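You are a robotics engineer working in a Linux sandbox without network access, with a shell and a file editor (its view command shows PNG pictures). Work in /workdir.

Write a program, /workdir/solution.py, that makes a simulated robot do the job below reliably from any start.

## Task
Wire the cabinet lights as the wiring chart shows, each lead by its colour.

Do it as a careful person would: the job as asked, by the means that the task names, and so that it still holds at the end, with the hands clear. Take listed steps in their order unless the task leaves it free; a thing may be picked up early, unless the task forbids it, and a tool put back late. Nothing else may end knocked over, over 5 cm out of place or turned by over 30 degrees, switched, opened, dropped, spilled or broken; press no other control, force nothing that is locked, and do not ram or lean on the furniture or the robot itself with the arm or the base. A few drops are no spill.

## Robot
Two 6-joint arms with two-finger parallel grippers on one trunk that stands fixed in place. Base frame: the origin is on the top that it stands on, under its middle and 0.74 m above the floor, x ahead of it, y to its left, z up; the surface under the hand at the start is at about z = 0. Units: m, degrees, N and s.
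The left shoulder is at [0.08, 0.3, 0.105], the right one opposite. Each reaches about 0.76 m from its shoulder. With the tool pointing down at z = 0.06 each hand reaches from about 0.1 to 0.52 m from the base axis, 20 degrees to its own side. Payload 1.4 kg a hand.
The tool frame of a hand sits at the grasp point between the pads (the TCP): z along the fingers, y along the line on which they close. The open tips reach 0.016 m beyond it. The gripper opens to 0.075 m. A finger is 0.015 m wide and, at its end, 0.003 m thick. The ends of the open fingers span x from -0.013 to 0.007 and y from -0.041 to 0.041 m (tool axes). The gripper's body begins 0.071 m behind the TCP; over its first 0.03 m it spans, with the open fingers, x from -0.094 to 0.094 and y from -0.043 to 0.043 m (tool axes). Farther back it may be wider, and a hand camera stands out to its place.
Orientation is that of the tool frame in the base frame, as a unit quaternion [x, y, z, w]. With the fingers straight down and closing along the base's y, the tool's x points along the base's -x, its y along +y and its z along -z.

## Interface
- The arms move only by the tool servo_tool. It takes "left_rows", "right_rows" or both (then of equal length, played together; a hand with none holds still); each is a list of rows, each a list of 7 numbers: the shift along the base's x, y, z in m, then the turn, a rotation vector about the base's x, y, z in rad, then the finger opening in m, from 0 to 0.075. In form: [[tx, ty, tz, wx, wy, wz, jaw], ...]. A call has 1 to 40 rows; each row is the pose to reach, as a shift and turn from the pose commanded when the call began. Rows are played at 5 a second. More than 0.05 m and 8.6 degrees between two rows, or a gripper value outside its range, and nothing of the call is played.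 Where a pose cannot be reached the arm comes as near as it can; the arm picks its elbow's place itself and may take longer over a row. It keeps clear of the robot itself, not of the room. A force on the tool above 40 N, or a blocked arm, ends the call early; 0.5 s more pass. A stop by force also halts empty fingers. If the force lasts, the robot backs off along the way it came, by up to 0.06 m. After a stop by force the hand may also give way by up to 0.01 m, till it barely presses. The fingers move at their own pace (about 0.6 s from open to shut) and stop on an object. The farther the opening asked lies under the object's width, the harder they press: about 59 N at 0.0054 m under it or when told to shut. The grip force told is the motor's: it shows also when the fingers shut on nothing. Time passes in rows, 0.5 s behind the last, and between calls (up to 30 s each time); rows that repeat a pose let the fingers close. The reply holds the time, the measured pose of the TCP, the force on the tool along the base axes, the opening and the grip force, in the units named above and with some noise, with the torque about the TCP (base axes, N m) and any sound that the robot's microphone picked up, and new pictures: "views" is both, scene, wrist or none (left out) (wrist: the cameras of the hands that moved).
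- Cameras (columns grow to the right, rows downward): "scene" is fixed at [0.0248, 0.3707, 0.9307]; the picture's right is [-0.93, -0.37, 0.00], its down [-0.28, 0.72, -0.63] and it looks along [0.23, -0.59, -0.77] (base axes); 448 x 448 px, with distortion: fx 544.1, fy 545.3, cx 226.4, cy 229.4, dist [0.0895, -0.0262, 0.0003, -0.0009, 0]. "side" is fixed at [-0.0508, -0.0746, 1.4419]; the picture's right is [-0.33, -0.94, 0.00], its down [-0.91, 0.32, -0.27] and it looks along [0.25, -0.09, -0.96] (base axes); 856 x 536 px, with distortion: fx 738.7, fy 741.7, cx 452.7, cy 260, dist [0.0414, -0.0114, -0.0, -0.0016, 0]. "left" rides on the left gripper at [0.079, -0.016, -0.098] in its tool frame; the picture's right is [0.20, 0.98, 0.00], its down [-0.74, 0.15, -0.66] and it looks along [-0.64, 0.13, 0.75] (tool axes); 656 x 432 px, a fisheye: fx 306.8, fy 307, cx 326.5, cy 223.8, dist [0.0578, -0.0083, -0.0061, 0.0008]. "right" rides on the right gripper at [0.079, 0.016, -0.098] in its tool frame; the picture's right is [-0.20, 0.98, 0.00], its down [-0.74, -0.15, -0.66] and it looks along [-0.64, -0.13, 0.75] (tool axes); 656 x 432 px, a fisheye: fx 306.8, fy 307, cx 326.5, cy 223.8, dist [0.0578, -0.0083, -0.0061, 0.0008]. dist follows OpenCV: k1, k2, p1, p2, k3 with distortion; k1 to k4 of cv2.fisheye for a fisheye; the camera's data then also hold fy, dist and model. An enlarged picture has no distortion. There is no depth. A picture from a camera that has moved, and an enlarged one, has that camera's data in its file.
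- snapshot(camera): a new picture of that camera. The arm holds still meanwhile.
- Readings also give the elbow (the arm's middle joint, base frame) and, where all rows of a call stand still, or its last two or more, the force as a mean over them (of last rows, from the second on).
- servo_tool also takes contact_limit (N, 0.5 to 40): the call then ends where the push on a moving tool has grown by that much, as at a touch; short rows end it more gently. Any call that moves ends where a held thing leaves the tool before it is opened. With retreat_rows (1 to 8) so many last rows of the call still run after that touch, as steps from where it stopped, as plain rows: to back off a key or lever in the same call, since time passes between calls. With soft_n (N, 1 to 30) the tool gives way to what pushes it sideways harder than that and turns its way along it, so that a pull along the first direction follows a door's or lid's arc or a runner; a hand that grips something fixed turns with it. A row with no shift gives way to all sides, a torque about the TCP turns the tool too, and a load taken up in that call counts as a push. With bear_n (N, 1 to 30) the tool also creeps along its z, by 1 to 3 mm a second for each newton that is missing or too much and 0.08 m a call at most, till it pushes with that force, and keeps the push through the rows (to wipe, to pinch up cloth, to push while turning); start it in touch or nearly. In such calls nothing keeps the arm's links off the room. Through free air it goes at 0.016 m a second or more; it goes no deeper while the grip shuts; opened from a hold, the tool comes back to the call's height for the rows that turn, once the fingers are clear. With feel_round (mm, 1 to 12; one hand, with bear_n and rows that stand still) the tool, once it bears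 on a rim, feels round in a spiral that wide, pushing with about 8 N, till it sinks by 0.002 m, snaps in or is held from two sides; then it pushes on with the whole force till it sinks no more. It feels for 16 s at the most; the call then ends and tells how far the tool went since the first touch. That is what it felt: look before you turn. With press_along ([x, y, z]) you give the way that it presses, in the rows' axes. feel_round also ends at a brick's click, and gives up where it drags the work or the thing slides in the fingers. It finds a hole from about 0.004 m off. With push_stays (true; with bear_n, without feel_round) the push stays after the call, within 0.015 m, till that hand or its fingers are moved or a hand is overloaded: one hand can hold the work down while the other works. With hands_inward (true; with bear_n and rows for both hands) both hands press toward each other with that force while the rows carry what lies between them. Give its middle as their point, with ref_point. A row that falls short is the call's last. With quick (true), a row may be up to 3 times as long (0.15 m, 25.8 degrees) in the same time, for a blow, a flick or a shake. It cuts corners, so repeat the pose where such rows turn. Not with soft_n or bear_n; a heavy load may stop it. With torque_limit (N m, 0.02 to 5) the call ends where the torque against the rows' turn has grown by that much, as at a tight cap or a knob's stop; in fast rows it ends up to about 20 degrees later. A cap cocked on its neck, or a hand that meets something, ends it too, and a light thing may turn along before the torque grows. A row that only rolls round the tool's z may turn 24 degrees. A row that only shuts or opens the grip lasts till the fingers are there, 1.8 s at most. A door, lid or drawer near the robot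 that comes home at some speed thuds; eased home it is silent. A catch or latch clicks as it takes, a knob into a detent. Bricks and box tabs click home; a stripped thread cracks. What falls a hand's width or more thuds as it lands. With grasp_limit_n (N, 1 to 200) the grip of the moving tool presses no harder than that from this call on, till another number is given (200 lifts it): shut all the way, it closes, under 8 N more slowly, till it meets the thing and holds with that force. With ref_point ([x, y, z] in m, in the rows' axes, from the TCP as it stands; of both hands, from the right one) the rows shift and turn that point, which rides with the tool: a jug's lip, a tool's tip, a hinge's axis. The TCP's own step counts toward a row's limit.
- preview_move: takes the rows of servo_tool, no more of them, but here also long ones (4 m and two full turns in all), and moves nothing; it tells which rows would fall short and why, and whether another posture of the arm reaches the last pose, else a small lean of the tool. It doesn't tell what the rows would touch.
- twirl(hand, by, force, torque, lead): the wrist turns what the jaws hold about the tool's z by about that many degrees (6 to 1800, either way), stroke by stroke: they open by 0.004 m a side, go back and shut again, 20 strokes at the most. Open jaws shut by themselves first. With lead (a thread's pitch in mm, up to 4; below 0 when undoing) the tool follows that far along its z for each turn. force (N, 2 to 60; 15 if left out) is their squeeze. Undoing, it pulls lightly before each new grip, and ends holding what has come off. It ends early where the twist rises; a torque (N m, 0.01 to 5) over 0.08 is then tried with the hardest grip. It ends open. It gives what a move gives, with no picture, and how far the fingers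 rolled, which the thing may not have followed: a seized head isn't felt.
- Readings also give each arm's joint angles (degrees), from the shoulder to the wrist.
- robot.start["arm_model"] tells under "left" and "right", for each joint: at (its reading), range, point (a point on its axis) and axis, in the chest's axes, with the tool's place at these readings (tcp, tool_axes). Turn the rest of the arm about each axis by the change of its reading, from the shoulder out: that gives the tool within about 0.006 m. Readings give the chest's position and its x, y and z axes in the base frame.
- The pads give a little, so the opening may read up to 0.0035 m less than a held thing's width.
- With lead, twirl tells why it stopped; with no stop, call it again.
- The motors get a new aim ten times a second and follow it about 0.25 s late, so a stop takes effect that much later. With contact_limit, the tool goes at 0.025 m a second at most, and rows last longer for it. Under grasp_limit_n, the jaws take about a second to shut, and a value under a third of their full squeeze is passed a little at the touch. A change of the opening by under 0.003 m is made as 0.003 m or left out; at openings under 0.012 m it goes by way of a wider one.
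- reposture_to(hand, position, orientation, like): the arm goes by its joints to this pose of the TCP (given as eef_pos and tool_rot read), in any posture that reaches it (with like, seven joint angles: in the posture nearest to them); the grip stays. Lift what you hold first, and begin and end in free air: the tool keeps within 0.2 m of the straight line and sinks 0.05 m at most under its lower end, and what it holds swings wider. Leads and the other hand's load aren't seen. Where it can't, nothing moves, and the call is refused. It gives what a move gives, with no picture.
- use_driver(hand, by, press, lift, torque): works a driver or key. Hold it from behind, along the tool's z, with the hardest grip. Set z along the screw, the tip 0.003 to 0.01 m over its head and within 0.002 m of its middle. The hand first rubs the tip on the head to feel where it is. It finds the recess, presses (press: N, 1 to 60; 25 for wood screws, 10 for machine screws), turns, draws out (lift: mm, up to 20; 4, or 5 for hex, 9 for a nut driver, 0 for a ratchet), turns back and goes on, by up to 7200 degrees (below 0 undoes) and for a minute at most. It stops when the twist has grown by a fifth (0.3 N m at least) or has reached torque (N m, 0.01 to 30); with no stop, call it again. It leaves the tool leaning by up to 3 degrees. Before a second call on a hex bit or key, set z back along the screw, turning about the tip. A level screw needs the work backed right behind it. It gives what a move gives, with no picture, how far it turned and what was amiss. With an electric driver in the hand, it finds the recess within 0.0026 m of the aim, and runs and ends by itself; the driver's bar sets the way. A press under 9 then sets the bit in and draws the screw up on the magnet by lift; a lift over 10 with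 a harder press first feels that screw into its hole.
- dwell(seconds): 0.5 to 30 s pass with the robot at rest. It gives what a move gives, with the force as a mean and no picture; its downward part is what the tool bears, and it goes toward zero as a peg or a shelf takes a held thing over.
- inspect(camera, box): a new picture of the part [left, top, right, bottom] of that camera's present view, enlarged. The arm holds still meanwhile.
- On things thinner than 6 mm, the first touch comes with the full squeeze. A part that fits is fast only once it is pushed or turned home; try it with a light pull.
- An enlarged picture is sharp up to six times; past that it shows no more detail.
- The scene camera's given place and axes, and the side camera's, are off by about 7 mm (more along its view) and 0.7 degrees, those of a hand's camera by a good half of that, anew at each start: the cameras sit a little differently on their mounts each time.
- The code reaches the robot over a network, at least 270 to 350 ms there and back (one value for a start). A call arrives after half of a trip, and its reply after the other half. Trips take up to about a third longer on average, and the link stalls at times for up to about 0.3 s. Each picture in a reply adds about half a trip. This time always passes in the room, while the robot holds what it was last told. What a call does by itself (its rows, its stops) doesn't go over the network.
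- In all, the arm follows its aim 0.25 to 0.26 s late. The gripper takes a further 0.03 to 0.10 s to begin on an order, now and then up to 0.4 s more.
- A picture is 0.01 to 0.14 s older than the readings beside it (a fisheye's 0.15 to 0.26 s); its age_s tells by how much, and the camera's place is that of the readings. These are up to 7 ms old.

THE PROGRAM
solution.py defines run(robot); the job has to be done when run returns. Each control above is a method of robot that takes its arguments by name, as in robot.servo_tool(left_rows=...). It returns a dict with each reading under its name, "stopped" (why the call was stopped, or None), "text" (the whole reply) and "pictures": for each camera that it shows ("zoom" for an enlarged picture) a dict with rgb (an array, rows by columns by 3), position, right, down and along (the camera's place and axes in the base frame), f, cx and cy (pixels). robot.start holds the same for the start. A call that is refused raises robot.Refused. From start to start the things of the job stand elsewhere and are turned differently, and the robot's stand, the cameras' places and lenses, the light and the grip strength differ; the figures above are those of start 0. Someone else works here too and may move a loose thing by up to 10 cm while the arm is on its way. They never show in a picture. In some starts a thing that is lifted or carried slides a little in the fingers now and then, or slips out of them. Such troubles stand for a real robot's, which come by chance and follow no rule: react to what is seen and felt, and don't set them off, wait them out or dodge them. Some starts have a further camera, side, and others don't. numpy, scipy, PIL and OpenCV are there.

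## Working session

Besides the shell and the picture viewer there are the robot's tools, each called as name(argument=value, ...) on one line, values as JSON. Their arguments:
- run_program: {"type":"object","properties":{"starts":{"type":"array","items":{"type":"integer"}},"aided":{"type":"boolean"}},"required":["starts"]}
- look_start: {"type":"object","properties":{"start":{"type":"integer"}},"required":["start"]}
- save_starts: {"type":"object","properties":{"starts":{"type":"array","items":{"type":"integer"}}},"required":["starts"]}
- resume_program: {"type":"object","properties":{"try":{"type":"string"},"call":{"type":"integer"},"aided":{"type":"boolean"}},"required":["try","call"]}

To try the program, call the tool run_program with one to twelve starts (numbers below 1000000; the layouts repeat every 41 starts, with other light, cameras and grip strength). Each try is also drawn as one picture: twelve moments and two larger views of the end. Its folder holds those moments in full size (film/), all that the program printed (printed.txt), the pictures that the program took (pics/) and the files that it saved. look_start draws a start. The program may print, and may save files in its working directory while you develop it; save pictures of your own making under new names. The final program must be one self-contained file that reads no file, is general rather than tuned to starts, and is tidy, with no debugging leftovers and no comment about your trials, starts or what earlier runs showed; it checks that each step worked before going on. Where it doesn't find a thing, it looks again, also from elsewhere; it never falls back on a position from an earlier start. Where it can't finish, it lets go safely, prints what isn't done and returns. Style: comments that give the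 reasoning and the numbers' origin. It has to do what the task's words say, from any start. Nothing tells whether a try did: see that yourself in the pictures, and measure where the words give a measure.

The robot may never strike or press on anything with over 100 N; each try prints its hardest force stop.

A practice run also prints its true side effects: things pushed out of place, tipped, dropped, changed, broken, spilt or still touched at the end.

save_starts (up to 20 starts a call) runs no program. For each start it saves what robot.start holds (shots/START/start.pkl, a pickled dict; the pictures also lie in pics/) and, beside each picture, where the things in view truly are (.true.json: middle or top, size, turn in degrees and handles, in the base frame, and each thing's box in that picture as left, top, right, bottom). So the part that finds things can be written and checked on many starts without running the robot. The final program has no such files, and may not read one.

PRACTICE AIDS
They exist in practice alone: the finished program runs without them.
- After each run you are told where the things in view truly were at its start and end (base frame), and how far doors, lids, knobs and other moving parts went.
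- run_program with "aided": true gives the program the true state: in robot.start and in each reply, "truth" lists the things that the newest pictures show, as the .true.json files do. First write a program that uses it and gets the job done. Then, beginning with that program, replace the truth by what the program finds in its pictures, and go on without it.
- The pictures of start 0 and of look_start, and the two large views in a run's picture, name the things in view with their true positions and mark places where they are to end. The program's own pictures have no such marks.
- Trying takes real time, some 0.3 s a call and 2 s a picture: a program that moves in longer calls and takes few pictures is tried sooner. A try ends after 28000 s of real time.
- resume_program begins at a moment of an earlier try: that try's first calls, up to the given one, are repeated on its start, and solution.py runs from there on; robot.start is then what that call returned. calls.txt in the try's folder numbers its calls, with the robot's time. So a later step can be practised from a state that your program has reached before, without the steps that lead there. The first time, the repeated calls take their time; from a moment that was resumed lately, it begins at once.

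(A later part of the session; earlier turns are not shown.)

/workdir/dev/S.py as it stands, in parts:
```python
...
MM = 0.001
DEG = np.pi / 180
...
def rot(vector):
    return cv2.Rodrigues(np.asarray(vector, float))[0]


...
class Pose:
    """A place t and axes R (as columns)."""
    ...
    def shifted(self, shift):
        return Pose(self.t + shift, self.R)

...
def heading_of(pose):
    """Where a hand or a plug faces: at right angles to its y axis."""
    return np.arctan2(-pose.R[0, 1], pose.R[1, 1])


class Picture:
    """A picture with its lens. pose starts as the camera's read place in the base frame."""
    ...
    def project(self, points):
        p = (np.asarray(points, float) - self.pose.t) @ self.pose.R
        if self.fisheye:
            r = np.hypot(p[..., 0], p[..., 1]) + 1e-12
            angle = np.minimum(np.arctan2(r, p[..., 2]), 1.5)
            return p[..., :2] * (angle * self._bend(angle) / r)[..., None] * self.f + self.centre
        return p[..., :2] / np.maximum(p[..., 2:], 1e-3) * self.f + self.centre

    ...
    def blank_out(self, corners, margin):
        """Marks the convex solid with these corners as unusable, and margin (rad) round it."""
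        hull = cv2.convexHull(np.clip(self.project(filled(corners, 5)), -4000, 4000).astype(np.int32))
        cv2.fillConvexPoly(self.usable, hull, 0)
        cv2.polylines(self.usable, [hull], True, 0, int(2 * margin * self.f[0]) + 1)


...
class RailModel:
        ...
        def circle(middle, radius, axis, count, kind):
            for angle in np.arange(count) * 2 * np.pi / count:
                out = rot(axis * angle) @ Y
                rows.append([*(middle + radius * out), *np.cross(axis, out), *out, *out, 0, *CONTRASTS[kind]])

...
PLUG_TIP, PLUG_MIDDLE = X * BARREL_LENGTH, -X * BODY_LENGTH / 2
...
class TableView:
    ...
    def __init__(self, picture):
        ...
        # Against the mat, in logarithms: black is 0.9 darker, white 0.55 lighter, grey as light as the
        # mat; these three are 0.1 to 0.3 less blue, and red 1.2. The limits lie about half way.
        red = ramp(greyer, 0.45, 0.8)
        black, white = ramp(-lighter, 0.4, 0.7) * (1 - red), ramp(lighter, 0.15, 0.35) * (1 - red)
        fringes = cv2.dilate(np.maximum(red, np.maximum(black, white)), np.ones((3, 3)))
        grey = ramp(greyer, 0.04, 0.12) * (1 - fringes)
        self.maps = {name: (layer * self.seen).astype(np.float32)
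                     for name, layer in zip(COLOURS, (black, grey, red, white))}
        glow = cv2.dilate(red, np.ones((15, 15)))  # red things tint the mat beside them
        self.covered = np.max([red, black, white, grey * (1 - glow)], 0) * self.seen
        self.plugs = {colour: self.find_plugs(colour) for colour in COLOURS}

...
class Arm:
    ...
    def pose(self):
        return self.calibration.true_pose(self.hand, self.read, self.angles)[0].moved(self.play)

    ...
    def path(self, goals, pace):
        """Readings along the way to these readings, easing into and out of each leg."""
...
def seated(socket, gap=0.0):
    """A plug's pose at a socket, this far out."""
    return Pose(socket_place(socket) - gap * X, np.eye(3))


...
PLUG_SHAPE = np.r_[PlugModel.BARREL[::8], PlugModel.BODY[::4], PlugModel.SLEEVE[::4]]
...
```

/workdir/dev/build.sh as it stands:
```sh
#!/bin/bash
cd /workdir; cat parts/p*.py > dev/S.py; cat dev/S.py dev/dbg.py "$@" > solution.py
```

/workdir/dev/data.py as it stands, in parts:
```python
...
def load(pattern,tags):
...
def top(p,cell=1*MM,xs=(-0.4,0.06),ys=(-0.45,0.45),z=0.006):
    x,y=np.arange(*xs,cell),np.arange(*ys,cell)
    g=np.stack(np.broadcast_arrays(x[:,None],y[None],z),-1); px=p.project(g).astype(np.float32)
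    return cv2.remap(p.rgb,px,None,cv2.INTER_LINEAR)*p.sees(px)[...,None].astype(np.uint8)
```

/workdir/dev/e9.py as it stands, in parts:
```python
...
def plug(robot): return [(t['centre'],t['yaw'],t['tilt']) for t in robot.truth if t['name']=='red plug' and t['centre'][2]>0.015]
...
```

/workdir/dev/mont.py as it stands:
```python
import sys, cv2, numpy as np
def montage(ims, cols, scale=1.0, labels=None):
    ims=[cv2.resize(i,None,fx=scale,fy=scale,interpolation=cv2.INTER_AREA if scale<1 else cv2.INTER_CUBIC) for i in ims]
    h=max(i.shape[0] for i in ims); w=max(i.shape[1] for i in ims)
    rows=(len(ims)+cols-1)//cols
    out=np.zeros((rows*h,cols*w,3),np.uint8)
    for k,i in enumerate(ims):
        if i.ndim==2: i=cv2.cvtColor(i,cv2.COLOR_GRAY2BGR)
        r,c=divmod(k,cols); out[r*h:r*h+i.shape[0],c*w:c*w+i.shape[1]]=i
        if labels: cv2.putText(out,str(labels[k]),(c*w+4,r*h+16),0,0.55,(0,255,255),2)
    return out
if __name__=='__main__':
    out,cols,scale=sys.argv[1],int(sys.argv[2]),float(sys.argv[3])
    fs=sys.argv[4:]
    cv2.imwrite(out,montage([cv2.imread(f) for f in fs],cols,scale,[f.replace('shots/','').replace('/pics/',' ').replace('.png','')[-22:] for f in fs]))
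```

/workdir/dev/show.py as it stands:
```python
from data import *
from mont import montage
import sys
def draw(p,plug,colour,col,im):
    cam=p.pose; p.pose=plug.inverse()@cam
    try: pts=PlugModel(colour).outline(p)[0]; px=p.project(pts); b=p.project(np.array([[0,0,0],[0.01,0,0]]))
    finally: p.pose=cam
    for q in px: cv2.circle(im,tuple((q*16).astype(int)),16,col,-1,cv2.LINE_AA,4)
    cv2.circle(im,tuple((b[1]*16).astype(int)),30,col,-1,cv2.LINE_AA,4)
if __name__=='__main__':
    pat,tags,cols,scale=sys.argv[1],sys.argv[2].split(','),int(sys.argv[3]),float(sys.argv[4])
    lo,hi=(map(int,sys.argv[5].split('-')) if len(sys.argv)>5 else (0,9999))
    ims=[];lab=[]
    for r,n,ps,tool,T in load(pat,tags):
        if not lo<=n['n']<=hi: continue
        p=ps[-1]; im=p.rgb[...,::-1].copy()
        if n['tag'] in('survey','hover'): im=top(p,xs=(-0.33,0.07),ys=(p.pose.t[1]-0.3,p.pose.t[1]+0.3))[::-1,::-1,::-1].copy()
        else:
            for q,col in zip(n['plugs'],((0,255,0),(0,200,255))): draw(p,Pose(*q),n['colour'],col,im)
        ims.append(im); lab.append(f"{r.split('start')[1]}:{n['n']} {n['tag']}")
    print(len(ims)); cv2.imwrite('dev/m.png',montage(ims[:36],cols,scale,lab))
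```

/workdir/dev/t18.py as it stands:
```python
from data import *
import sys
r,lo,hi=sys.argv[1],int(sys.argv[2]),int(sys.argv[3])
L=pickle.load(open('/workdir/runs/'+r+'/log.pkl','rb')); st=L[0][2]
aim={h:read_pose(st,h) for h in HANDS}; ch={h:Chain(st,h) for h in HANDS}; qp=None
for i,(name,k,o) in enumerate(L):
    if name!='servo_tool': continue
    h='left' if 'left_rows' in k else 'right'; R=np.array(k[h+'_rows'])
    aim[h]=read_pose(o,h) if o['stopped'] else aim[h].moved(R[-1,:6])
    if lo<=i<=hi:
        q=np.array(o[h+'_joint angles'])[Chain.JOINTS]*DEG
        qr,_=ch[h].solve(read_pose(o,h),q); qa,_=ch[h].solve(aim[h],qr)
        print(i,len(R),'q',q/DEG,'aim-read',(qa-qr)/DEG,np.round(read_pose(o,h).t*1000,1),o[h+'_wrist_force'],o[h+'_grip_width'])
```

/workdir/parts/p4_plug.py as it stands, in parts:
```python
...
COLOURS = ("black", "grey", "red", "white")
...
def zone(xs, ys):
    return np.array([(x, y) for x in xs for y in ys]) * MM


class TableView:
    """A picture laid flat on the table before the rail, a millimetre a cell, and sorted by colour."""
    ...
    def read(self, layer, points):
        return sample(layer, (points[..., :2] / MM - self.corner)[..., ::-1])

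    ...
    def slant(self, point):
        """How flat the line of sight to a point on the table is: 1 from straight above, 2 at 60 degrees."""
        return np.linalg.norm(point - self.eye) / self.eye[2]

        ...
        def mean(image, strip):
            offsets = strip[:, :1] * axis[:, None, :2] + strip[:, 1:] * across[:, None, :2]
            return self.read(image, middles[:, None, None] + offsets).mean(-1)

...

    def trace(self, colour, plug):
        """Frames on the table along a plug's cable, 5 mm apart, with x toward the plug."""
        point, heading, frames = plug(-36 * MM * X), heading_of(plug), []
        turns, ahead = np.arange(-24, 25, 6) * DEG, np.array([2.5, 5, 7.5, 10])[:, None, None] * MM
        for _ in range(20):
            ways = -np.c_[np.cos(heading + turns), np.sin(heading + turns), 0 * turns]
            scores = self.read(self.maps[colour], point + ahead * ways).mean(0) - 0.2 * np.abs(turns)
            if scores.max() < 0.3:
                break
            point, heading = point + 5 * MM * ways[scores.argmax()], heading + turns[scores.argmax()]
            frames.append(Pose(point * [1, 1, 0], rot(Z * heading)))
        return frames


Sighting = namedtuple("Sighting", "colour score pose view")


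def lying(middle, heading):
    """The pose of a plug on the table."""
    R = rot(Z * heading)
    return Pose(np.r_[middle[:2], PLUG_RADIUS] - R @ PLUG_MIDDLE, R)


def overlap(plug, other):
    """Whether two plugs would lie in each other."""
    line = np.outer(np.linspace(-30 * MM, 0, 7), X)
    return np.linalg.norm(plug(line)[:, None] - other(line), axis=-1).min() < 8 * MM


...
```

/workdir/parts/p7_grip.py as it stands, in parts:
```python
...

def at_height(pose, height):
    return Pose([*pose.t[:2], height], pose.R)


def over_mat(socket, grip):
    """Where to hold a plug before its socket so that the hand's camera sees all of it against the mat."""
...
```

```bash
cd /workdir; awk '/^plug in 57/,/^plug in 89/' runs/020_start0/out.txt | sed -E 's/ +/ /g' | cut -c1-150; python dev/t18.py 020_start0 68 80 | sed -E 's/ +/ /g' | cut -c1-190; awk '/^plug in 319/,/^plug in 340/' runs/020_start0/out.txt | sed -E 's/ +/ /g' | cut -c1-150;  awk '/^plug in 305/,/^plug in 434/' runs/020_start12/out.txt | sed -E 's/ +/ /g' | cut -c1-150 | head -50
```

```text
plug in 57 red [-65. -28.] LONG BAR LINK right 22.0 0.028 True []
 hover 59 0.76 [-0.9 1.3 -0.1] 2.3
 low 61 0.66 [ 1.1 -0.1 0.3] [ 0.7 -0.6 0.3]
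 settle 5 [1.7 0.4 0.3] [-0.4 -0.6 0.1]
 shut 0.0108
 held 71 0.85 [ 2.2 -0.3 -0. ] [ 2.2 -0.1 0.2] [ 0. 0.6 -0.6]
 settle 1 [-0.2 0. -0. ] [-0. -0.8 0.2]
 text 77 stops so far: 1, the hardest at 68 N | stopped in row 4 (right hand): the force on the tool passed its limit at 68 N (the readings are from a
 stop in push the right arm was stopped: stopped in row 4 (right hand): the force on the tool passed its limit at 68 N (the readings are from after th
 text 78 heard: thud | stops so far: 1, the hardest at 68 N
 relax 78 False [ 3.8 -1.9 2.5] T(-20 -12 1.5; -89 88)
 text 79 stops so far: 1, the hardest at 68 N
 missed 79 [-7.8 0.7 -1.1] [ 0.1 1.5 -0.1]
 text 80 stops so far: 1, the hardest at 68 N
 held 81 0.45 [ 0.5 0.2 -1.6] [ 0.6 0.2 -0.3] [-0. 3.4 -0.2]
SETBACK 81 the red plug has moved in the fingers
 text 82 stops so far: 1, the hardest at 68 N
 text 83 stops so far: 1, the hardest at 68 N
 text 84 stops so far: 1, the hardest at 68 N
 missed 84 [ 5.9 -2.7 6.8] [-0.9 -1.6 0.7]
 text 85 stops so far: 1, the hardest at 68 N
 text 87 stops so far: 1, the hardest at 68 N
plugs 88 red [(1.0, -76.0, -163.0, 18)]
 clutter [0.0, 0.0]
plug in 89 red [ -75.6 -163.3] LONG BAR LINK right 22.0 0.028 True []
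68 1 q [ -7.4 5.2 123.7 38.8 72.6 -57.7] aim-read [ 0.13 0.09 -0.06 -0.12 0.47 0.57] [ 360.7 -324.7 17.7] [3.3, -0.6, 0.0] 0.0108
69 21 q [-34.2 4.8 109.1 48.9 79.2 -34.9] aim-read [ 0.12 -0.15 0.1 -0.62 0.61 0.79] [ 334.4 -478.9 81.6] [-2.8, 2.5, -1.0] 0.0108
70 6 q [-34. 6.8 116.4 39.1 79.8 -34.4] aim-read [ 0.08 0.11 -0.2 -0.41 0.43 0.66] [ 335. -479.6 41.7] [0.9, -0.2, 0.6] 0.0108
72 8 q [-28.9 17.1 103.8 39.3 81.1 -30. ] aim-read [ 0.26 0.05 0.03 -0.03 0.37 0.82] [ 398.6 -482.4 42.8] [-4.2, 1.2, -0.5] 0.0108
75 4 q [-28.2 17.5 103.8 39.2 81.7 -28.9] aim-read [ 0.16 0.16 0.09 -0.77 0.34 0.53] [ 400.1 -479.1 40.4] [-0.1, -1.0, 1.2] 0.0108
76 4 q [-27.9 18.4 102.2 40.2 81.9 -28.7] aim-read [ 0.18 0.04 0.16 -0.08 0.25 0.91] [ 403.9 -479.6 42. ] [-5.3, 1.5, 0.3] 0.0108
77 4 q [-27.7 18.4 101.7 39.1 81.4 -28.1] aim-read [0. 0. 0. 0. 0. 0.] [ 411.7 -479.8 44.9] [0.0, -2.3, 1.6] 0.011
78 6 q [-28. 17.1 104.2 36.8 81.5 -29.3] aim-read [-0.51 -0.16 -0.18 3.53 0.72 -0.47] [ 408.6 -481.5 43. ] [4.5, -5.7, 2.3] 0.0108
79 8 q [-34.1 6.4 117. 36.7 78.8 -34.5] aim-read [-0.29 -0.28 0.27 1.39 0.63 -0.43] [ 341.6 -481.4 42.8] [3.7, -1.6, 2.5] 0.0108
80 3 q [-34.2 5.9 117.6 36.7 78.9 -34.6] aim-read [-0.42 0.09 -0.17 2.25 0.81 -0.3 ] [ 339. -480.7 42.4] [3.5, -1.9, 3.1] 0.0108
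plug in 319 grey [-174.3 128.1] DRIVER A left 22.0 0.028 False []
 text 320 stops so far: 1, the hardest at 68 N
 hover 321 0.53 [-4.5 2. 0.1] -3.7
 text 322 stops so far: 1, the hardest at 68 N
 low 323 0.56 [-0.7 0.6 0. ] [0.1 0. 0.9]
 text 325 stops so far: 1, the hardest at 68 N
 settle 1 [-0.2 -0.2 -0.1] [0.1 0.1 0.8]
 text 326 stops so far: 1, the hardest at 68 N
 shut 0.0108
 text 327 stops so far: 1, the hardest at 68 N
 text 328 stops so far: 1, the hardest at 68 N
 held 329 0.7 [3.8 0.4 3.1] [3.9 0.6 0.9] [-0. -5.5 -0.5]
SETBACK 329 the grey plug has moved in the fingers
 text 330 stops so far: 1, the hardest at 68 N
 text 331 stops so far: 1, the hardest at 68 N
 text 332 stops so far: 1, the hardest at 68 N
 text 333 stops so far: 1, the hardest at 68 N
 text 335 stops so far: 1, the hardest at 68 N
 text 338 stops so far: 1, the hardest at 68 N
plugs 339 grey [(0.97, -77.0, 263.0, -15)]
 clutter [0.0, 0.0]
plug in 340 grey [-77.3 262.6] DRIVER A right 22.0 0.028 True []
plug in 305 grey [-102.5 164.1] DRIVER A left 22.0 0.028 False []
 hover 307 0.89 [-7.3 1.6 0.1] 3.9
 low 309 0.78 [ 2.1 -5.8 0.3] [-0.3 -0.4 -8.8]
 settle 5 [ 0.7 -0.5 -0.8] [-0.5 -0.4 -0.9]
 shut 0.011
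 held 319 0.09 [-3.1 0.1 0.4] [-3.1 0.1 -0.2] [ 0. -1.6 0. ]
SETBACK 319 the grey plug has moved in the fingers
plugs 325 grey [(0.84, -73.0, 259.0, 6)]
 clutter [0.06, 0.05]
plug in 326 grey [-73. 259.1] DRIVER A left 22.0 0.028 True []
 hover 328 0.58 [ 4.3 -2.6 0.1] -4.3
 low 330 0.34 [2.4 0.3 0.2] [ 0. -0.7 0.3]
SETBACK 331 the grey plug is not between the fingers
plugs 335 grey [(0.91, -69.0, 257.0, 3)]
 clutter [0.03, 0.02]
plug in 336 grey [-69. 257.4] DRIVER A left 22.0 0.028 False []
 hover 338 0.51 [ 0.1 -0.5 0.1] -0.5
 low 340 0.42 [ 2. -0.1 0.2] [ 0. -0.4 -1.3]
 settle 5 [ 3.7 1. -1.2] [ 0.3 -0.6 0.1]
SETBACK 346 something is in the left hand's way
plugs 350 grey [(0.87, -70.0, 257.0, 3)]
aside 351 grey None [-69.6 257.1] hold -13.0 0.028 left 0.0 10.0 to 0 [-37. 297.1] -0.0
 aside 353 1.0 [1.]
 settle 5 [ 2.8 1.3 -0.5] [ 0.3 -0.2 0.2]
 shut 0.0112
 missed 361 [1.1 6.9 0.7] [ 1.9 -0.1 -0.8]
 missed 364 [-1.9 -5.9 3.5] [-1.5 0.2 0.5]
plugs 368 grey [(0.89, -39.0, 289.0, 18)]
 clutter [0.0, 0.0]
plug in 369 grey [-38.7 289. ] DRIVER A left 22.0 0.028 False []
 hover 371 0.96 [-4.8 -0.5 0.3] -1.8
 low 373 0.66 [-0.1 0.1 0.4] [ 0.3 -0.9 0.1]
 settle 2 [0.2 0.3 0.4] [0. 0.1 0. ]
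 shut 0.011
 held 380 0.91 [0.3 0.4 1. ] [0.4 0.2 0.1] [-0. -2.1 0.6]
 settle 1 [-0.6 0.3 -0.2] [-0.2 -0.4 0.3]
 push 386 5 () [4.2 0.3 0.9] [ 0.1 -0.1 -0.1] T(-29 5 1.5; -91 88)
 push 387 11 () [ 7.8 -0.3 1. ] [ 0.1 -0.1 0. ] T(-27 5 1.5; -91 88)
 load 388 [6.2 0.6 0.5] [-1.7 0.9 -0.2]
 push 389 16 ((0, 0),) [9.9 0.5 1.1] [-0.1 0.5 0.1] T(-25 5 1.5; -91 87)
 text 390 heard: snap
 push 390 20 ((0, 0),) [14.8 -0.4 0.3] [ 0.1 -0.3 -0.1] T(-21 5 0.5; -91 90)
 relax 391 True [10.7 0.6 0.1] T(-21 5 0.5; -91 90)
 check 397 DRIVER A 0.71 [ 1.4 0.5 -0. ] [ 0. -0.1 -1.1] T(-21 5 0.5; -91 90)
 check 402 SPOT IN 0.59 [-0.1 -0.2 0.3] [0. 0.7 0.8] T(-23 5 0.5; -90 91)
 check 402 DRIVER A 0.68 [1.2 0.1 0. ] [ 0. -0.1 -1. ] T(-21 5 0.5; -91 90)
 check 407 DRIVER B 0.77 [1. 1.6 0.2] [ 0. -0.1 -3.1] T(-20 6 0.5; -93 90)
 check 407 DIMMER IN 0.59 [ 0.9 1.2 -0.1] [ 0. 0.1 -3.6] T(-18 6 0.5; -93 90)
 check 412 DIMMER OUT 0.85 [ 1. -0.1 0.3] [0. 0. 0.6] T(-16 5 0.5; -89 89)
 check 412 LONG BAR IN 0.96 [0.8 0.1 0.1] [ 0. -1.1 -0.1] T(-14 5 0.5; -90 90)
```

```bash
cd /workdir; cat > dev/t32.py <<'EOF'
from data import *
from mont import montage
from show import draw
import sys
# python dev/t32.py cols size run:lo-hi ...   every picture of the notes in these ranges
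cols,size=int(sys.argv[1]),int(sys.argv[2]); ims=[];lab=[]
for a in sys.argv[3:]:
    run,rng=a.split(':')[:2]; tags=a.split(':')[2].split(',') if a.count(':')>1 else ['hover','low','held','near','check','survey','retake']
    lo,hi=map(int,rng.split('-'))
    for r,n,ps,tool,T in load(run,tags):
        if not lo<=n['n']<=hi: continue
        p=ps[-1]; im=p.rgb[...,::-1].copy()
        if p.fisheye and n['tag']=='hover':
            c=p.project(Pose(*n['plugs'][0])(PLUG_MIDDLE)); x0,y0=np.clip(c-80,0,[656-160,432-160]).astype(int)
            im=cv2.resize(im[y0:y0+160,x0:x0+160],None,fx=3,fy=3,interpolation=cv2.INTER_CUBIC); p.centre=(p.centre-[x0,y0]+0.5)*3-0.5; p.f=p.f*3; p.usable=cv2.resize(p.usable[y0:y0+160,x0:x0+160],None,fx=3,fy=3,interpolation=0)
        if n['tag'] in('survey',): im=top(p,xs=(-0.33,0.07),ys=(p.pose.t[1]-0.25,p.pose.t[1]+0.25))[::-1,::-1,::-1].copy()
        else:
            for q,col in zip(n['plugs'],((0,255,0),(0,200,255))): draw(p,Pose(*q),n['colour'] if n['colour'] else 'red',col,im)
        s=size/max(im.shape[:2]); im=cv2.resize(im,None,fx=s,fy=s,interpolation=cv2.INTER_AREA)
        c=np.zeros((size,size,3),np.uint8); c[:im.shape[0],:im.shape[1]]=im[:size,:size]
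        ims.append(c); lab.append(f"{r.split('start')[1]}:{n['n']} {n['tag']}")
print(len(ims)); cv2.imwrite('dev/m.png',montage(ims[:30],cols,1,lab))
EOF
python dev/t32.py 5 300 020_start0:57-82 020_start0:319-330 020_start12:305-345:hover,low,held
```

```text
15
```

View /workdir/dev/m.png

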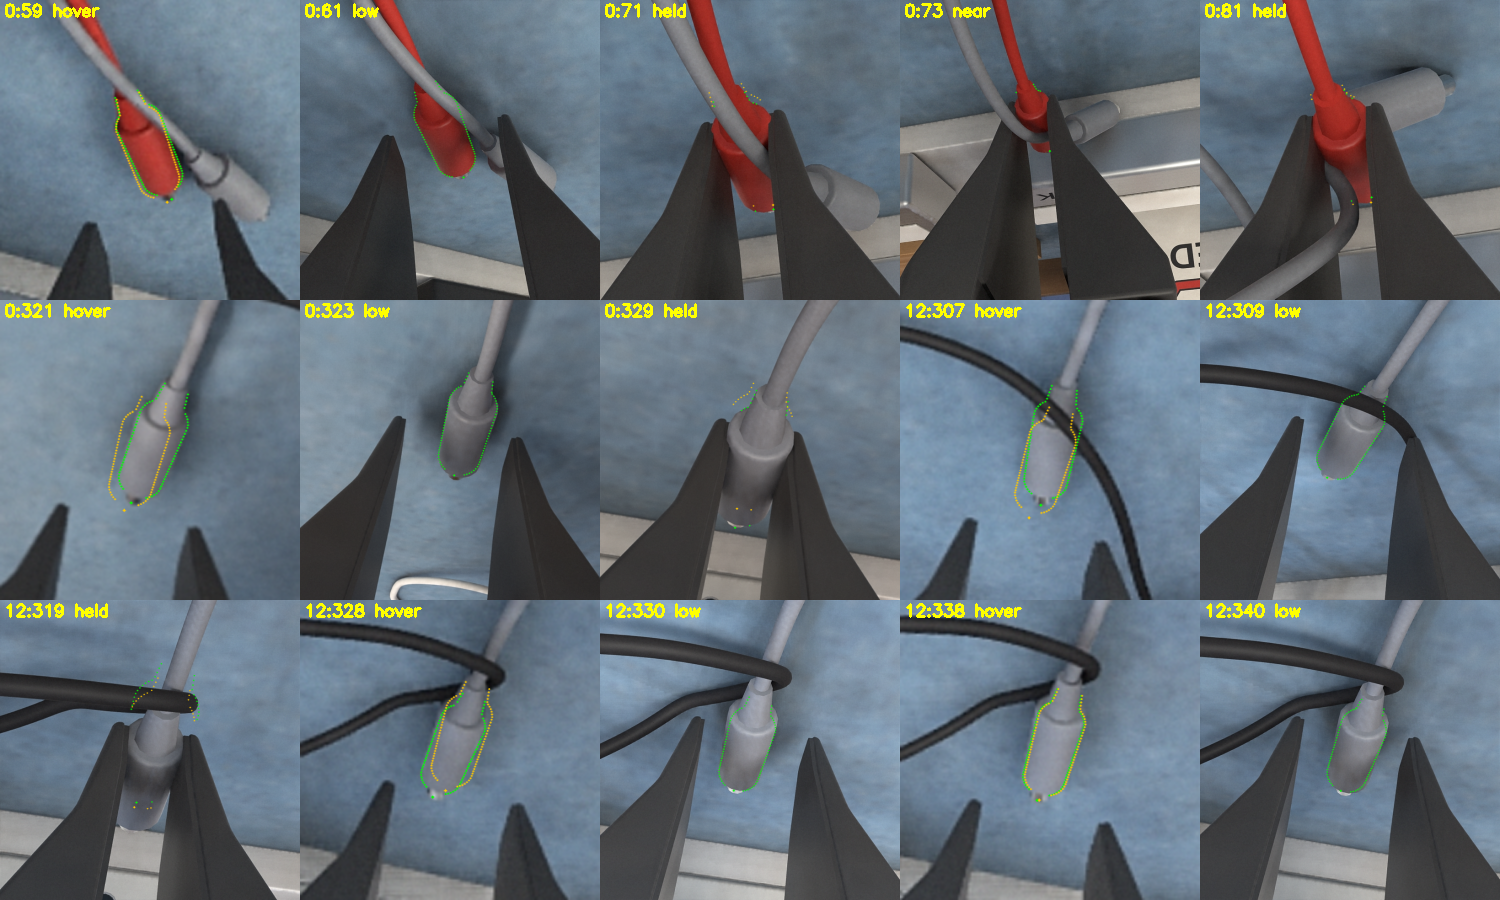

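```bash
cd /workdir; awk '/^plug in 368/,/^plug in 411/' runs/020_start16/out.txt | grep -v check | sed -E 's/ +/ /g' | cut -c1-150 | head -14; python dev/t32.py 4 370 020_start16:355-410:hover,low,held,survey,check 020_start12:290-306:survey,check 020_start0:50-58:survey
```

```text
plug in 368 white [-127.3 -222.3] LONG BAR IN right 22.0 0.028 False []
 hover 370 0.5 [-4.5 0.2 0.1] 0.3
 low 372 0.59 [2.4 1.5 0.3] [-0.9 -0.2 6.2]
 settle 5 [ 0.8 -0.1 -1.8] [-0.4 0. 0.7]
 shut 0.0109
 missed 380 [-6.8 47.7 0.9] [12.6 3.2 1.5]
 missed 381 [-8. 37.1 7.3] [10.3 3.1 1. ]
SETBACK 381 the right arm did not get there
 text 382 heard: pop, pop
 missed 382 [ 17.2 -74. -6.4] [-20. -6.6 -2.8]
 missed 383 [ 1.8 -7.3 2.7] [-2.4 -0.9 0.8]
 in recovery the right arm did not get there
plugs 410 red [(0.95, -14.0, -219.0, -27), (0.86, -40.0, -125.0, -39)]
 clutter [0.0, 0.0]
12
```

View /workdir/dev/m.png

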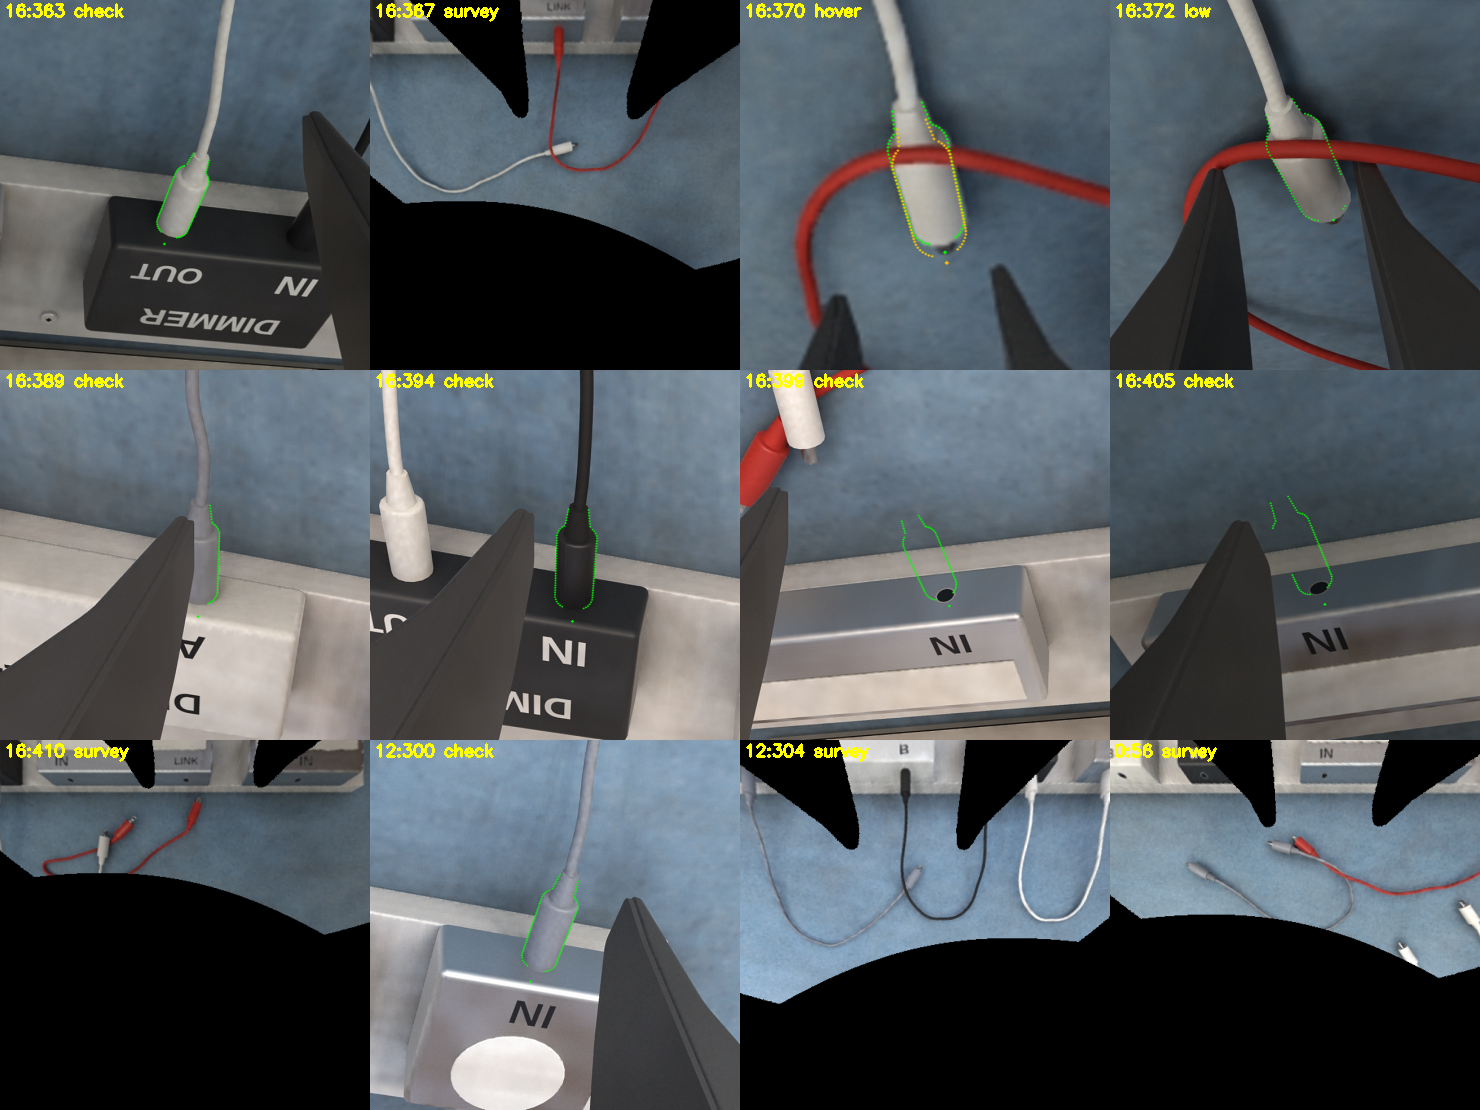

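```bash
cd /workdir; cat > dev/cache_views.py <<'EOF'
# flat views of all surveys, cached small
from data import *
import sys,os
for pat in sys.argv[1:]:
  for rd in sorted(glob.glob('/workdir/runs/'+pat)):
    r=rd.split('/')[-1]; out=[]
    if os.path.exists(f'/workdir/dev/cache/{r}.pkl'): continue
    L=None
    for _,n,ps,tool,T in load(r,['survey','check','hover']):
        p=ps[0]
        out.append(dict(run=r,n=n['n'],tag=n['tag'],rgb=p.rgb,usable=p.usable,f=p.f,centre=p.centre,dist=p.dist,pose=n['cam'],done=n['done'],colour=n['colour'],plugs=n['plugs'],T=[(c,P.t,P.R) for c,P in T]))
    pickle.dump(out,open(f'/workdir/dev/cache/{r}.pkl','wb')); print(r,len(out))
EOF
mkdir -p dev/cache; cat >> dev/data.py <<'EOF'
def cached(pattern,tags):
    for f in sorted(glob.glob('/workdir/dev/cache/'+pattern+'.pkl')):
        for d in pickle.load(open(f,'rb')):
            if d['tag'] not in tags: continue
            R=d['pose'][1]
            p=Picture(dict(rgb=d['rgb'],position=d['pose'][0],right=R[:,0],down=R[:,1],along=R[:,2],f=d['f'][0],fy=d['f'][1],cx=d['centre'][0],cy=d['centre'][1],model='fisheye',dist=d['dist']))
            p.usable=d['usable'].copy()
            for s in d['done']: p.blank_out(seated(s)(PLUG_SHAPE[::2]),0.01)
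            yield d,p
EOF
python dev/cache_views.py '019_*' '020_*' '018_*' '017_*' 2>&1 | tail -20; du -sh dev/cache runs; df -h /workdir | tail -1
```

```text
019_start0 46
019_start1 44
019_start14 31
019_start25 46
020_start0 86
020_start1 69
020_start12 98
020_start14 57
020_start16 75
020_start25 43
Traceback (most recent call last):
  File "/workdir/dev/cache_views.py", line 11, in <module>
    out.append(dict(run=r,n=n['n'],tag=n['tag'],rgb=p.rgb,usable=p.usable,f=p.f,centre=p.centre,dist=p.dist,pose=n['cam'],done=n['done'],colour=n['colour'],plugs=n['plugs'],T=[(c,P.t,P.R) for c,P in T]))
                                                                                                                               ~^^^^^^^^
KeyError: 'done'
645M	dev/cache
2.8G	runs
/dev/vda        252G  5.2G   77G   7% /
```

```bash
cd /workdir; python - <<'EOF'
import re
s=open('parts/p4_plug.py').read()
a=s.index("    def trace(self, colour, plug):"); b=s.index('Sighting = namedtuple')
s=s[:a]+'''    def trace(self, colour, plug):
        """Frames on the table along a plug and its cable, 5 mm apart, with x toward the plug's tip."""
        frames = [at_height(plug, 0).shifted(-back * MM * plug.R[:, 0]) for back in range(3, 39, 5)]
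        point, heading = frames[-1].t, heading_of(plug)
        turns, ahead = np.arange(-24, 25, 4) * DEG, np.arange(2.5, 21, 2.5)[:, None, None] * MM
        for _ in range(28):
            ways = -np.c_[np.cos(heading + turns), np.sin(heading + turns), 0 * turns]
            along = self.read(self.maps[colour], point + ahead * ways)
            scores = np.maximum(along[:4].mean(0), 0.8 * along[4:].mean(0)) - 0.2 * np.abs(turns)  # on past a crossing
            if scores.max() < 0.3:
                break
            point, heading = point + 5 * MM * ways[scores.argmax()], heading + turns[scores.argmax()]
            frames.append(Pose(point, rot(Z * heading)))
        return frames

    def crossings(self, colour, frames):
        """Where along these frames another lead lies on top, which shows as its colour in a gap: {index: colour}."""
        patch = np.c_[zone((-2, -1, 0, 1, 2), (-1.5, 0, 1.5)), np.zeros(15)]
        points = np.array([frame(patch) for frame in frames]).reshape(-1, 5, 3, 3)
        gap = self.read(self.maps[colour], points).max(-1) < 0.4
        return {k: other for other in COLOURS if other != colour
                for k in np.flatnonzero((gap & (self.read(self.maps[other], points).min(-1) > 0.5)).sum(-1) >= 1)}


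'''+s[b:]
s=s.replace('''def overlap(plug, other):''','''def at_height(pose, height):
    return Pose([*pose.t[:2], height], pose.R)


def overlap(plug, other):''')
open('parts/p4_plug.py','w').write(s)
s=open('parts/p7_grip.py').read()
s=s.replace('''def at_height(pose, height):
    return Pose([*pose.t[:2], height], pose.R)


''','')
open('parts/p7_grip.py','w').write(s)
EOF
bash dev/build.sh dev/full.py
cat > dev/t33.py <<'EOF'
from data import *
from mont import montage
import sys
ims=[];lab=[];clean=[];cl=[]
for d,p in cached(sys.argv[1],sys.argv[2].split(',')):
    v=TableView(p)
    for c in COLOURS:
        for s in v.plugs[c]:
            if s.score<0.55 or v.slant(s.pose.t)>1.45 or s.pose(PLUG_SHAPE)[:,0].max()>0.005: continue
            fr=v.trace(c,s.pose); cr=v.crossings(c,fr)
            m=s.pose(PLUG_MIDDLE-0.035*X); cell=0.7*MM
            im=top(p,cell,xs=(m[0]-0.07,m[0]+0.07),ys=(m[1]-0.07,m[1]+0.07))[:200,:200,::-1].copy()
            for k,f in enumerate(fr):
                q=((f(0.006*Y)[:2]-m[:2]+0.07)/cell)[::-1]
                cv2.circle(im,tuple(q.astype(int)),3 if k in cr else 1,(0,255,255) if k in cr else (0,255,0),-1)
            t=f"{d['run'][2]}.{d['run'][9:]}:{d['n']} {c[0]} {s.score:.2f}"
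            if cr: ims.append(im[::-1,::-1].copy()); lab.append(t)
            else:
                # the near misses: something else near the line
                near=max(v.read(v.maps[o],np.array([f.t for f in fr[:20]])+dd).max() for o in COLOURS if o!=c and o!='grey' for dd in (0.004*X,-0.004*X,0.004*Y,-0.004*Y))
                if near>0.6: clean.append(im[::-1,::-1].copy()); cl.append(t)
print(len(ims),len(clean))
cv2.imwrite('dev/m.png',montage(ims[:48],8,1,lab)); cv2.imwrite('dev/m2.png',montage(clean[:48],8,1,cl))
EOF
time python dev/t33.py '0[12][09]_*' survey,check
```

```text
103 67
real	1m28.952s
user	1m27.320s
sys	0m2.871s
```

View /workdir/dev/m.png

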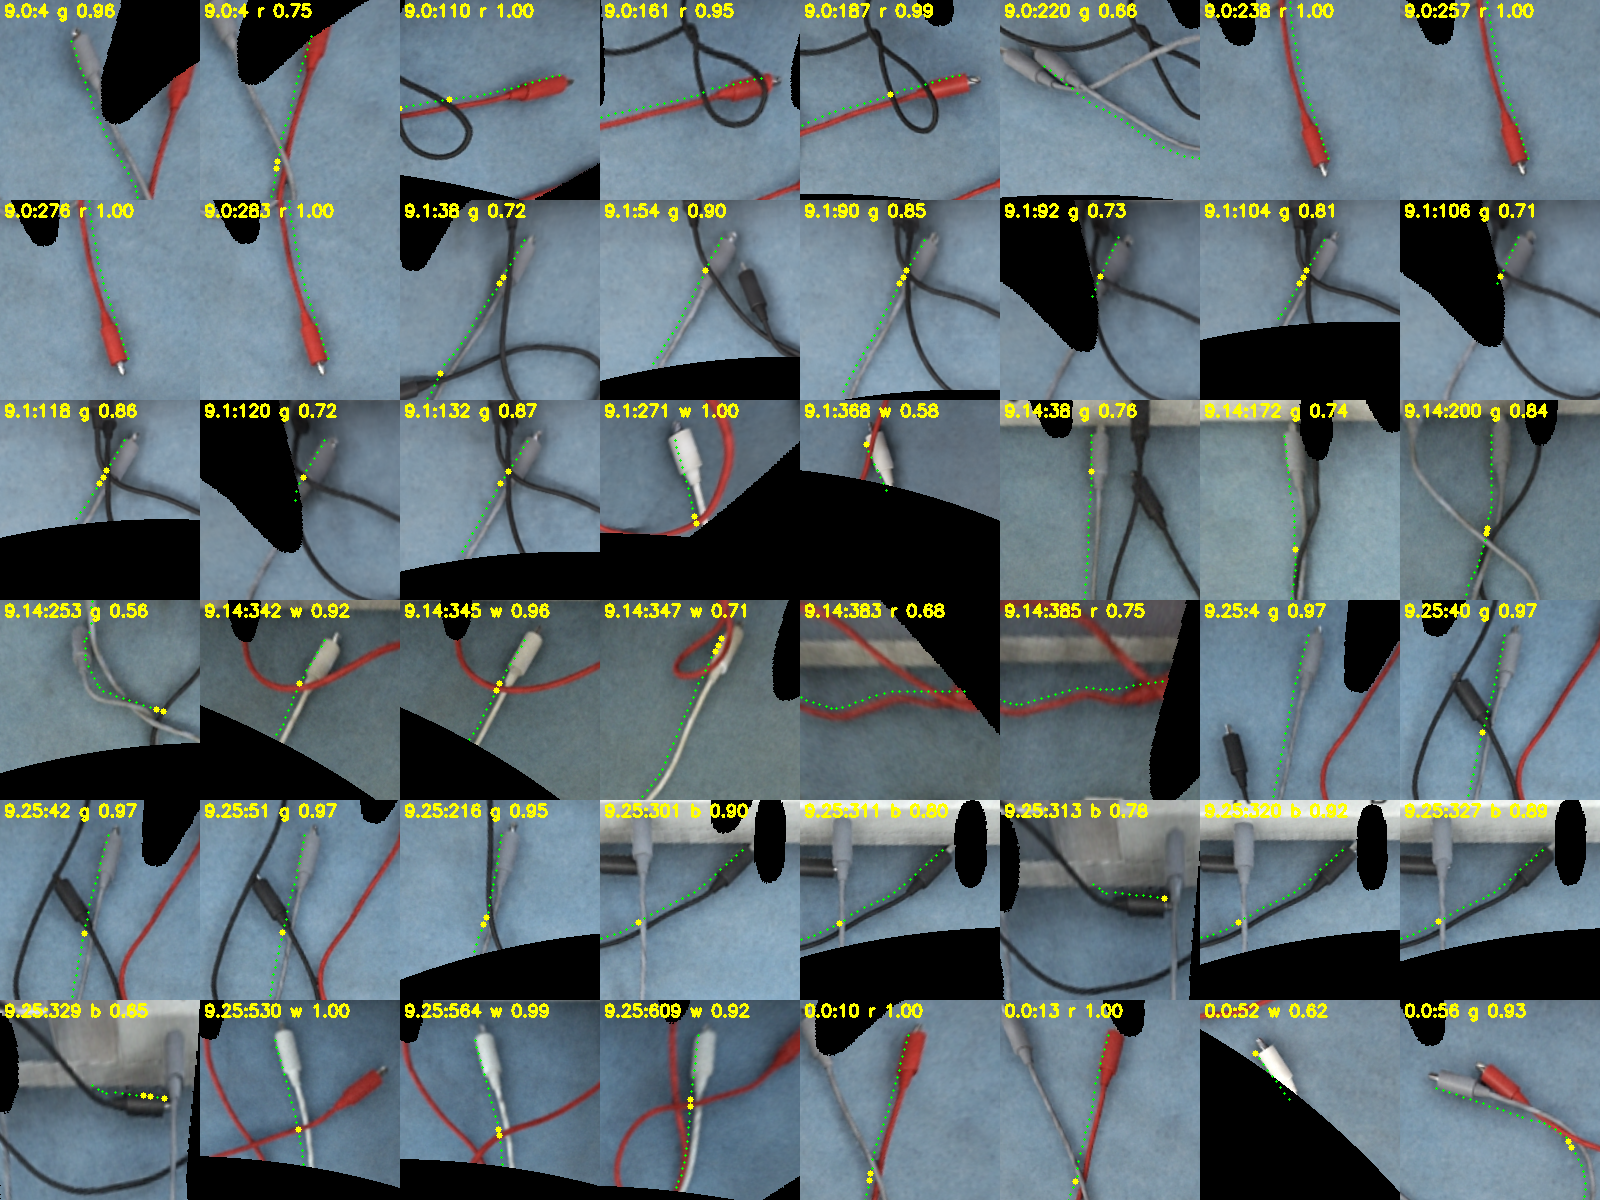

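View /workdir/dev/m2.png

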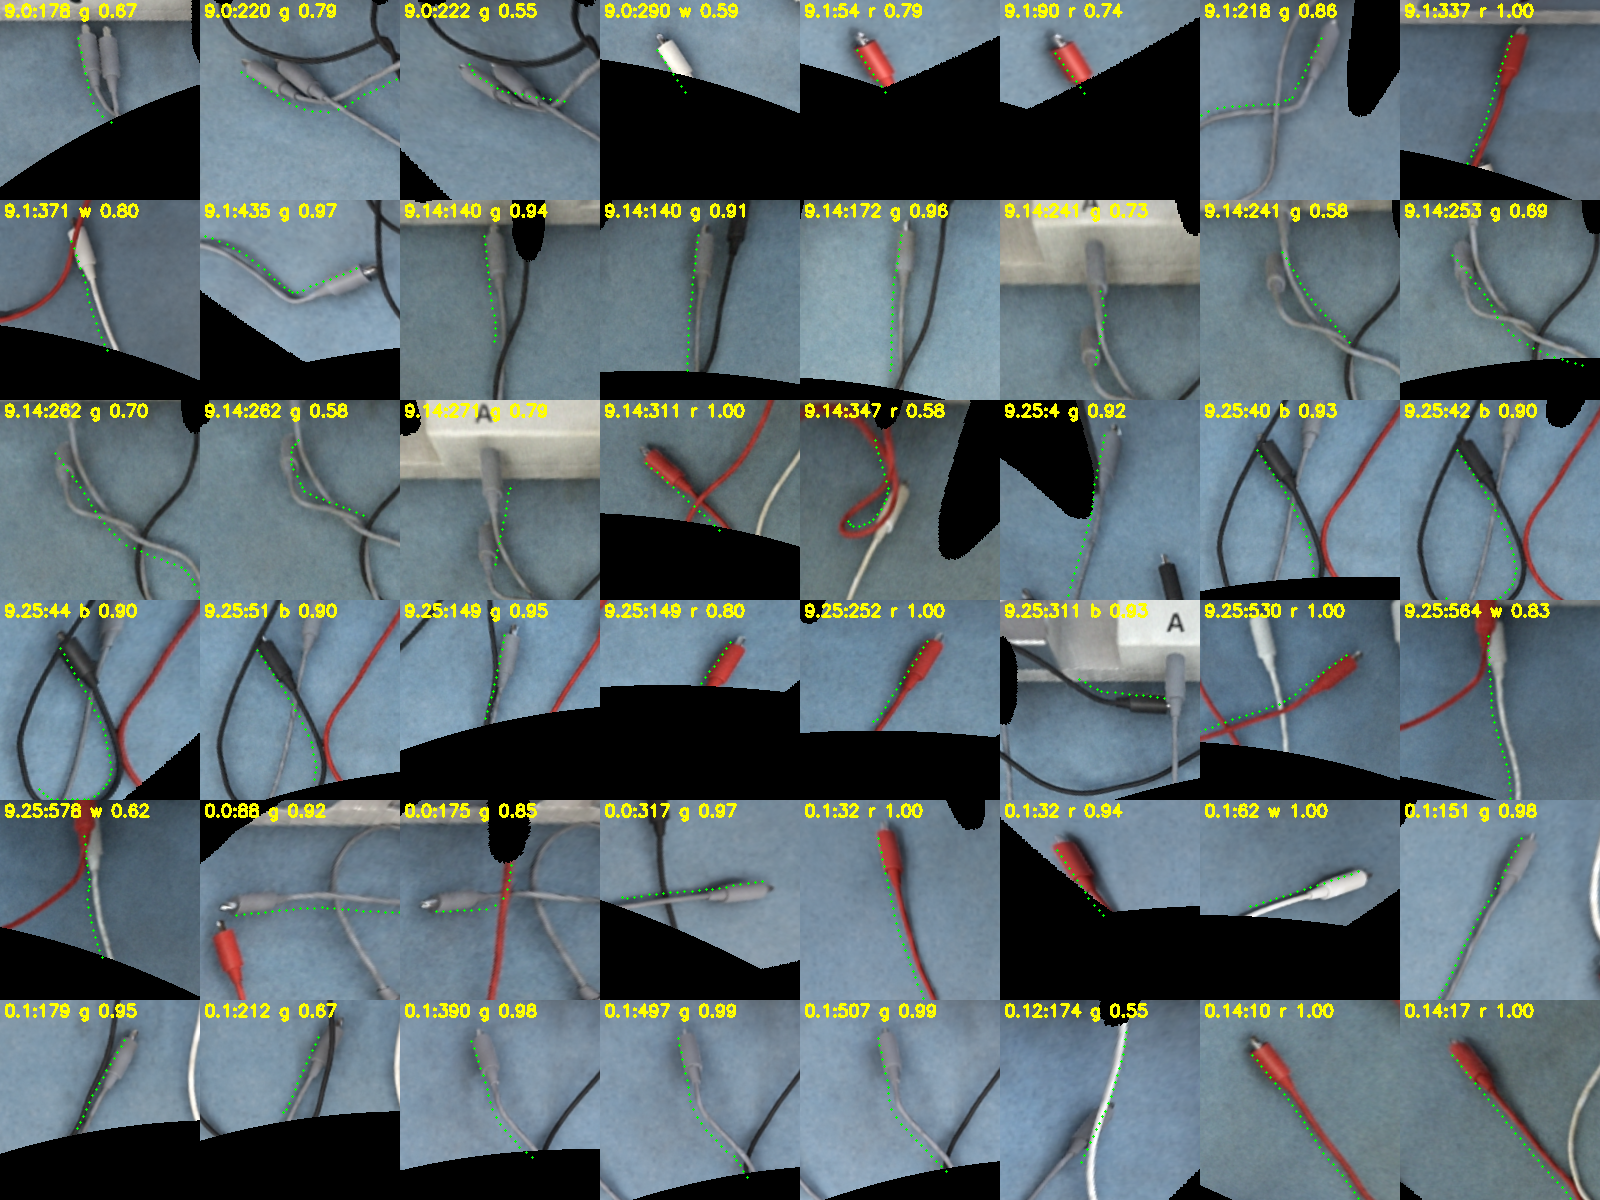

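```bash
cd /workdir; cat > dev/t34.py <<'EOF'
from data import *
import S,inspect
src=inspect.getsource(S.TableView).replace("        glow = cv2.dilate","        self.dbg=(lighter,greyer,red,black,white); return\n        glow = cv2.dilate")
exec(src)
acc={}
k=0
for d,p in cached('0[12][09]_*',['survey']):
    k+=1
    if k%4: continue
    v=TableView(p); lighter,greyer,red,black,white=v.dbg
    r=(red*v.seen>0.5).astype(np.uint8)
    if r.sum()<300: continue
    dist=cv2.distanceTransform(1-r,cv2.DIST_L2,3); other=cv2.dilate(((black>0.5)|(white>0.5)).astype(np.uint8),np.ones((7,7)))
    B=[cv2.GaussianBlur(red*v.seen,(0,0),s) for s in (2,4,7)]
    m=(v.seen>0)&(dist>=1.9)&(dist<15)&(other==0)
    acc.setdefault(d['run'],[]).append(np.c_[dist[m],greyer[m],lighter[m],B[0][m],B[1][m],B[2][m]])
for r,a in acc.items():
    a=np.concatenate(a)
    print(r,'med',[round(float(np.median(a[(np.round(a[:,0])==k),1])),2) for k in (2,3,4,5,6,8,10,14)],'p90',[round(float(np.percentile(a[(np.round(a[:,0])==k),1],90)),2) for k in (2,3,4,5,6,8,10,14)],end=' ')
    c=np.linalg.lstsq(a[:,3:],a[:,1],rcond=None)[0]; print(c, np.percentile(a[:,1]-a[:,3:]@c,[50,90,97]))
EOF
python dev/t34.py
```

```text
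019_start0 med [0.16, 0.04, 0.0, -0.01, -0.01, -0.01, -0.0, -0.0] p90 [0.29, 0.14, 0.06, 0.02, 0.02, 0.02, 0.02, 0.02] [ 1.07 -0.23  0.03] [-0.    0.03  0.09]
019_start1 med [0.15, 0.05, 0.01, 0.0, 0.0, 0.0, 0.0, -0.0] p90 [0.26, 0.12, 0.05, 0.03, 0.02, 0.02, 0.02, 0.02] [ 1.02 -0.22  0.08] [-0.    0.02  0.05]
019_start14 med [0.1, 0.02, 0.0, -0.0, -0.0, -0.0, -0.0, -0.0] p90 [0.19, 0.06, 0.03, 0.03, 0.03, 0.02, 0.02, 0.02] [ 0.86 -0.3   0.1 ] [-0.    0.02  0.04]
019_start25 med [0.12, 0.03, 0.0, -0.0, -0.0, -0.0, 0.0, -0.0] p90 [0.23, 0.1, 0.04, 0.02, 0.02, 0.02, 0.02, 0.02] [ 1.02 -0.36  0.13] [-0.    0.02  0.04]
020_start0 med [0.12, 0.02, -0.0, -0.01, -0.01, -0.0, -0.0, 0.0] p90 [0.22, 0.08, 0.03, 0.02, 0.02, 0.02, 0.02, 0.02] [ 1.   -0.43  0.17] [-0.    0.02  0.06]
020_start1 med [0.13, 0.04, 0.01, 0.0, 0.0, -0.0, 0.0, -0.0] p90 [0.28, 0.15, 0.06, 0.03, 0.02, 0.02, 0.02, 0.02] [ 1.02 -0.29  0.13] [-0.    0.02  0.06]
020_start12 med [0.12, 0.02, -0.0, -0.0, -0.0, -0.0, -0.0, -0.0] p90 [0.31, 0.13, 0.04, 0.02, 0.02, 0.02, 0.02, 0.02] [ 1.75 -1.1   0.51] [-0.01  0.02  0.06]
020_start14 med [0.15, 0.05, 0.02, 0.01, 0.0, 0.0, -0.0, -0.0] p90 [0.29, 0.16, 0.07, 0.04, 0.03, 0.03, 0.02, 0.02] [ 1.02 -0.24  0.13] [-0.    0.02  0.06]
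020_start16 med [0.1, 0.02, 0.0, -0.0, -0.0, -0.0, -0.0, -0.0] p90 [0.23, 0.09, 0.03, 0.03, 0.02, 0.02, 0.02, 0.02] [ 0.78 -0.21  0.06] [-0.    0.02  0.06]
020_start25 med [0.15, 0.05, 0.02, 0.0, 0.0, -0.0, -0.0, -0.0] p90 [0.27, 0.14, 0.06, 0.03, 0.02, 0.02, 0.02, 0.02] [ 1.   -0.22  0.09] [-0.    0.02  0.06]
```

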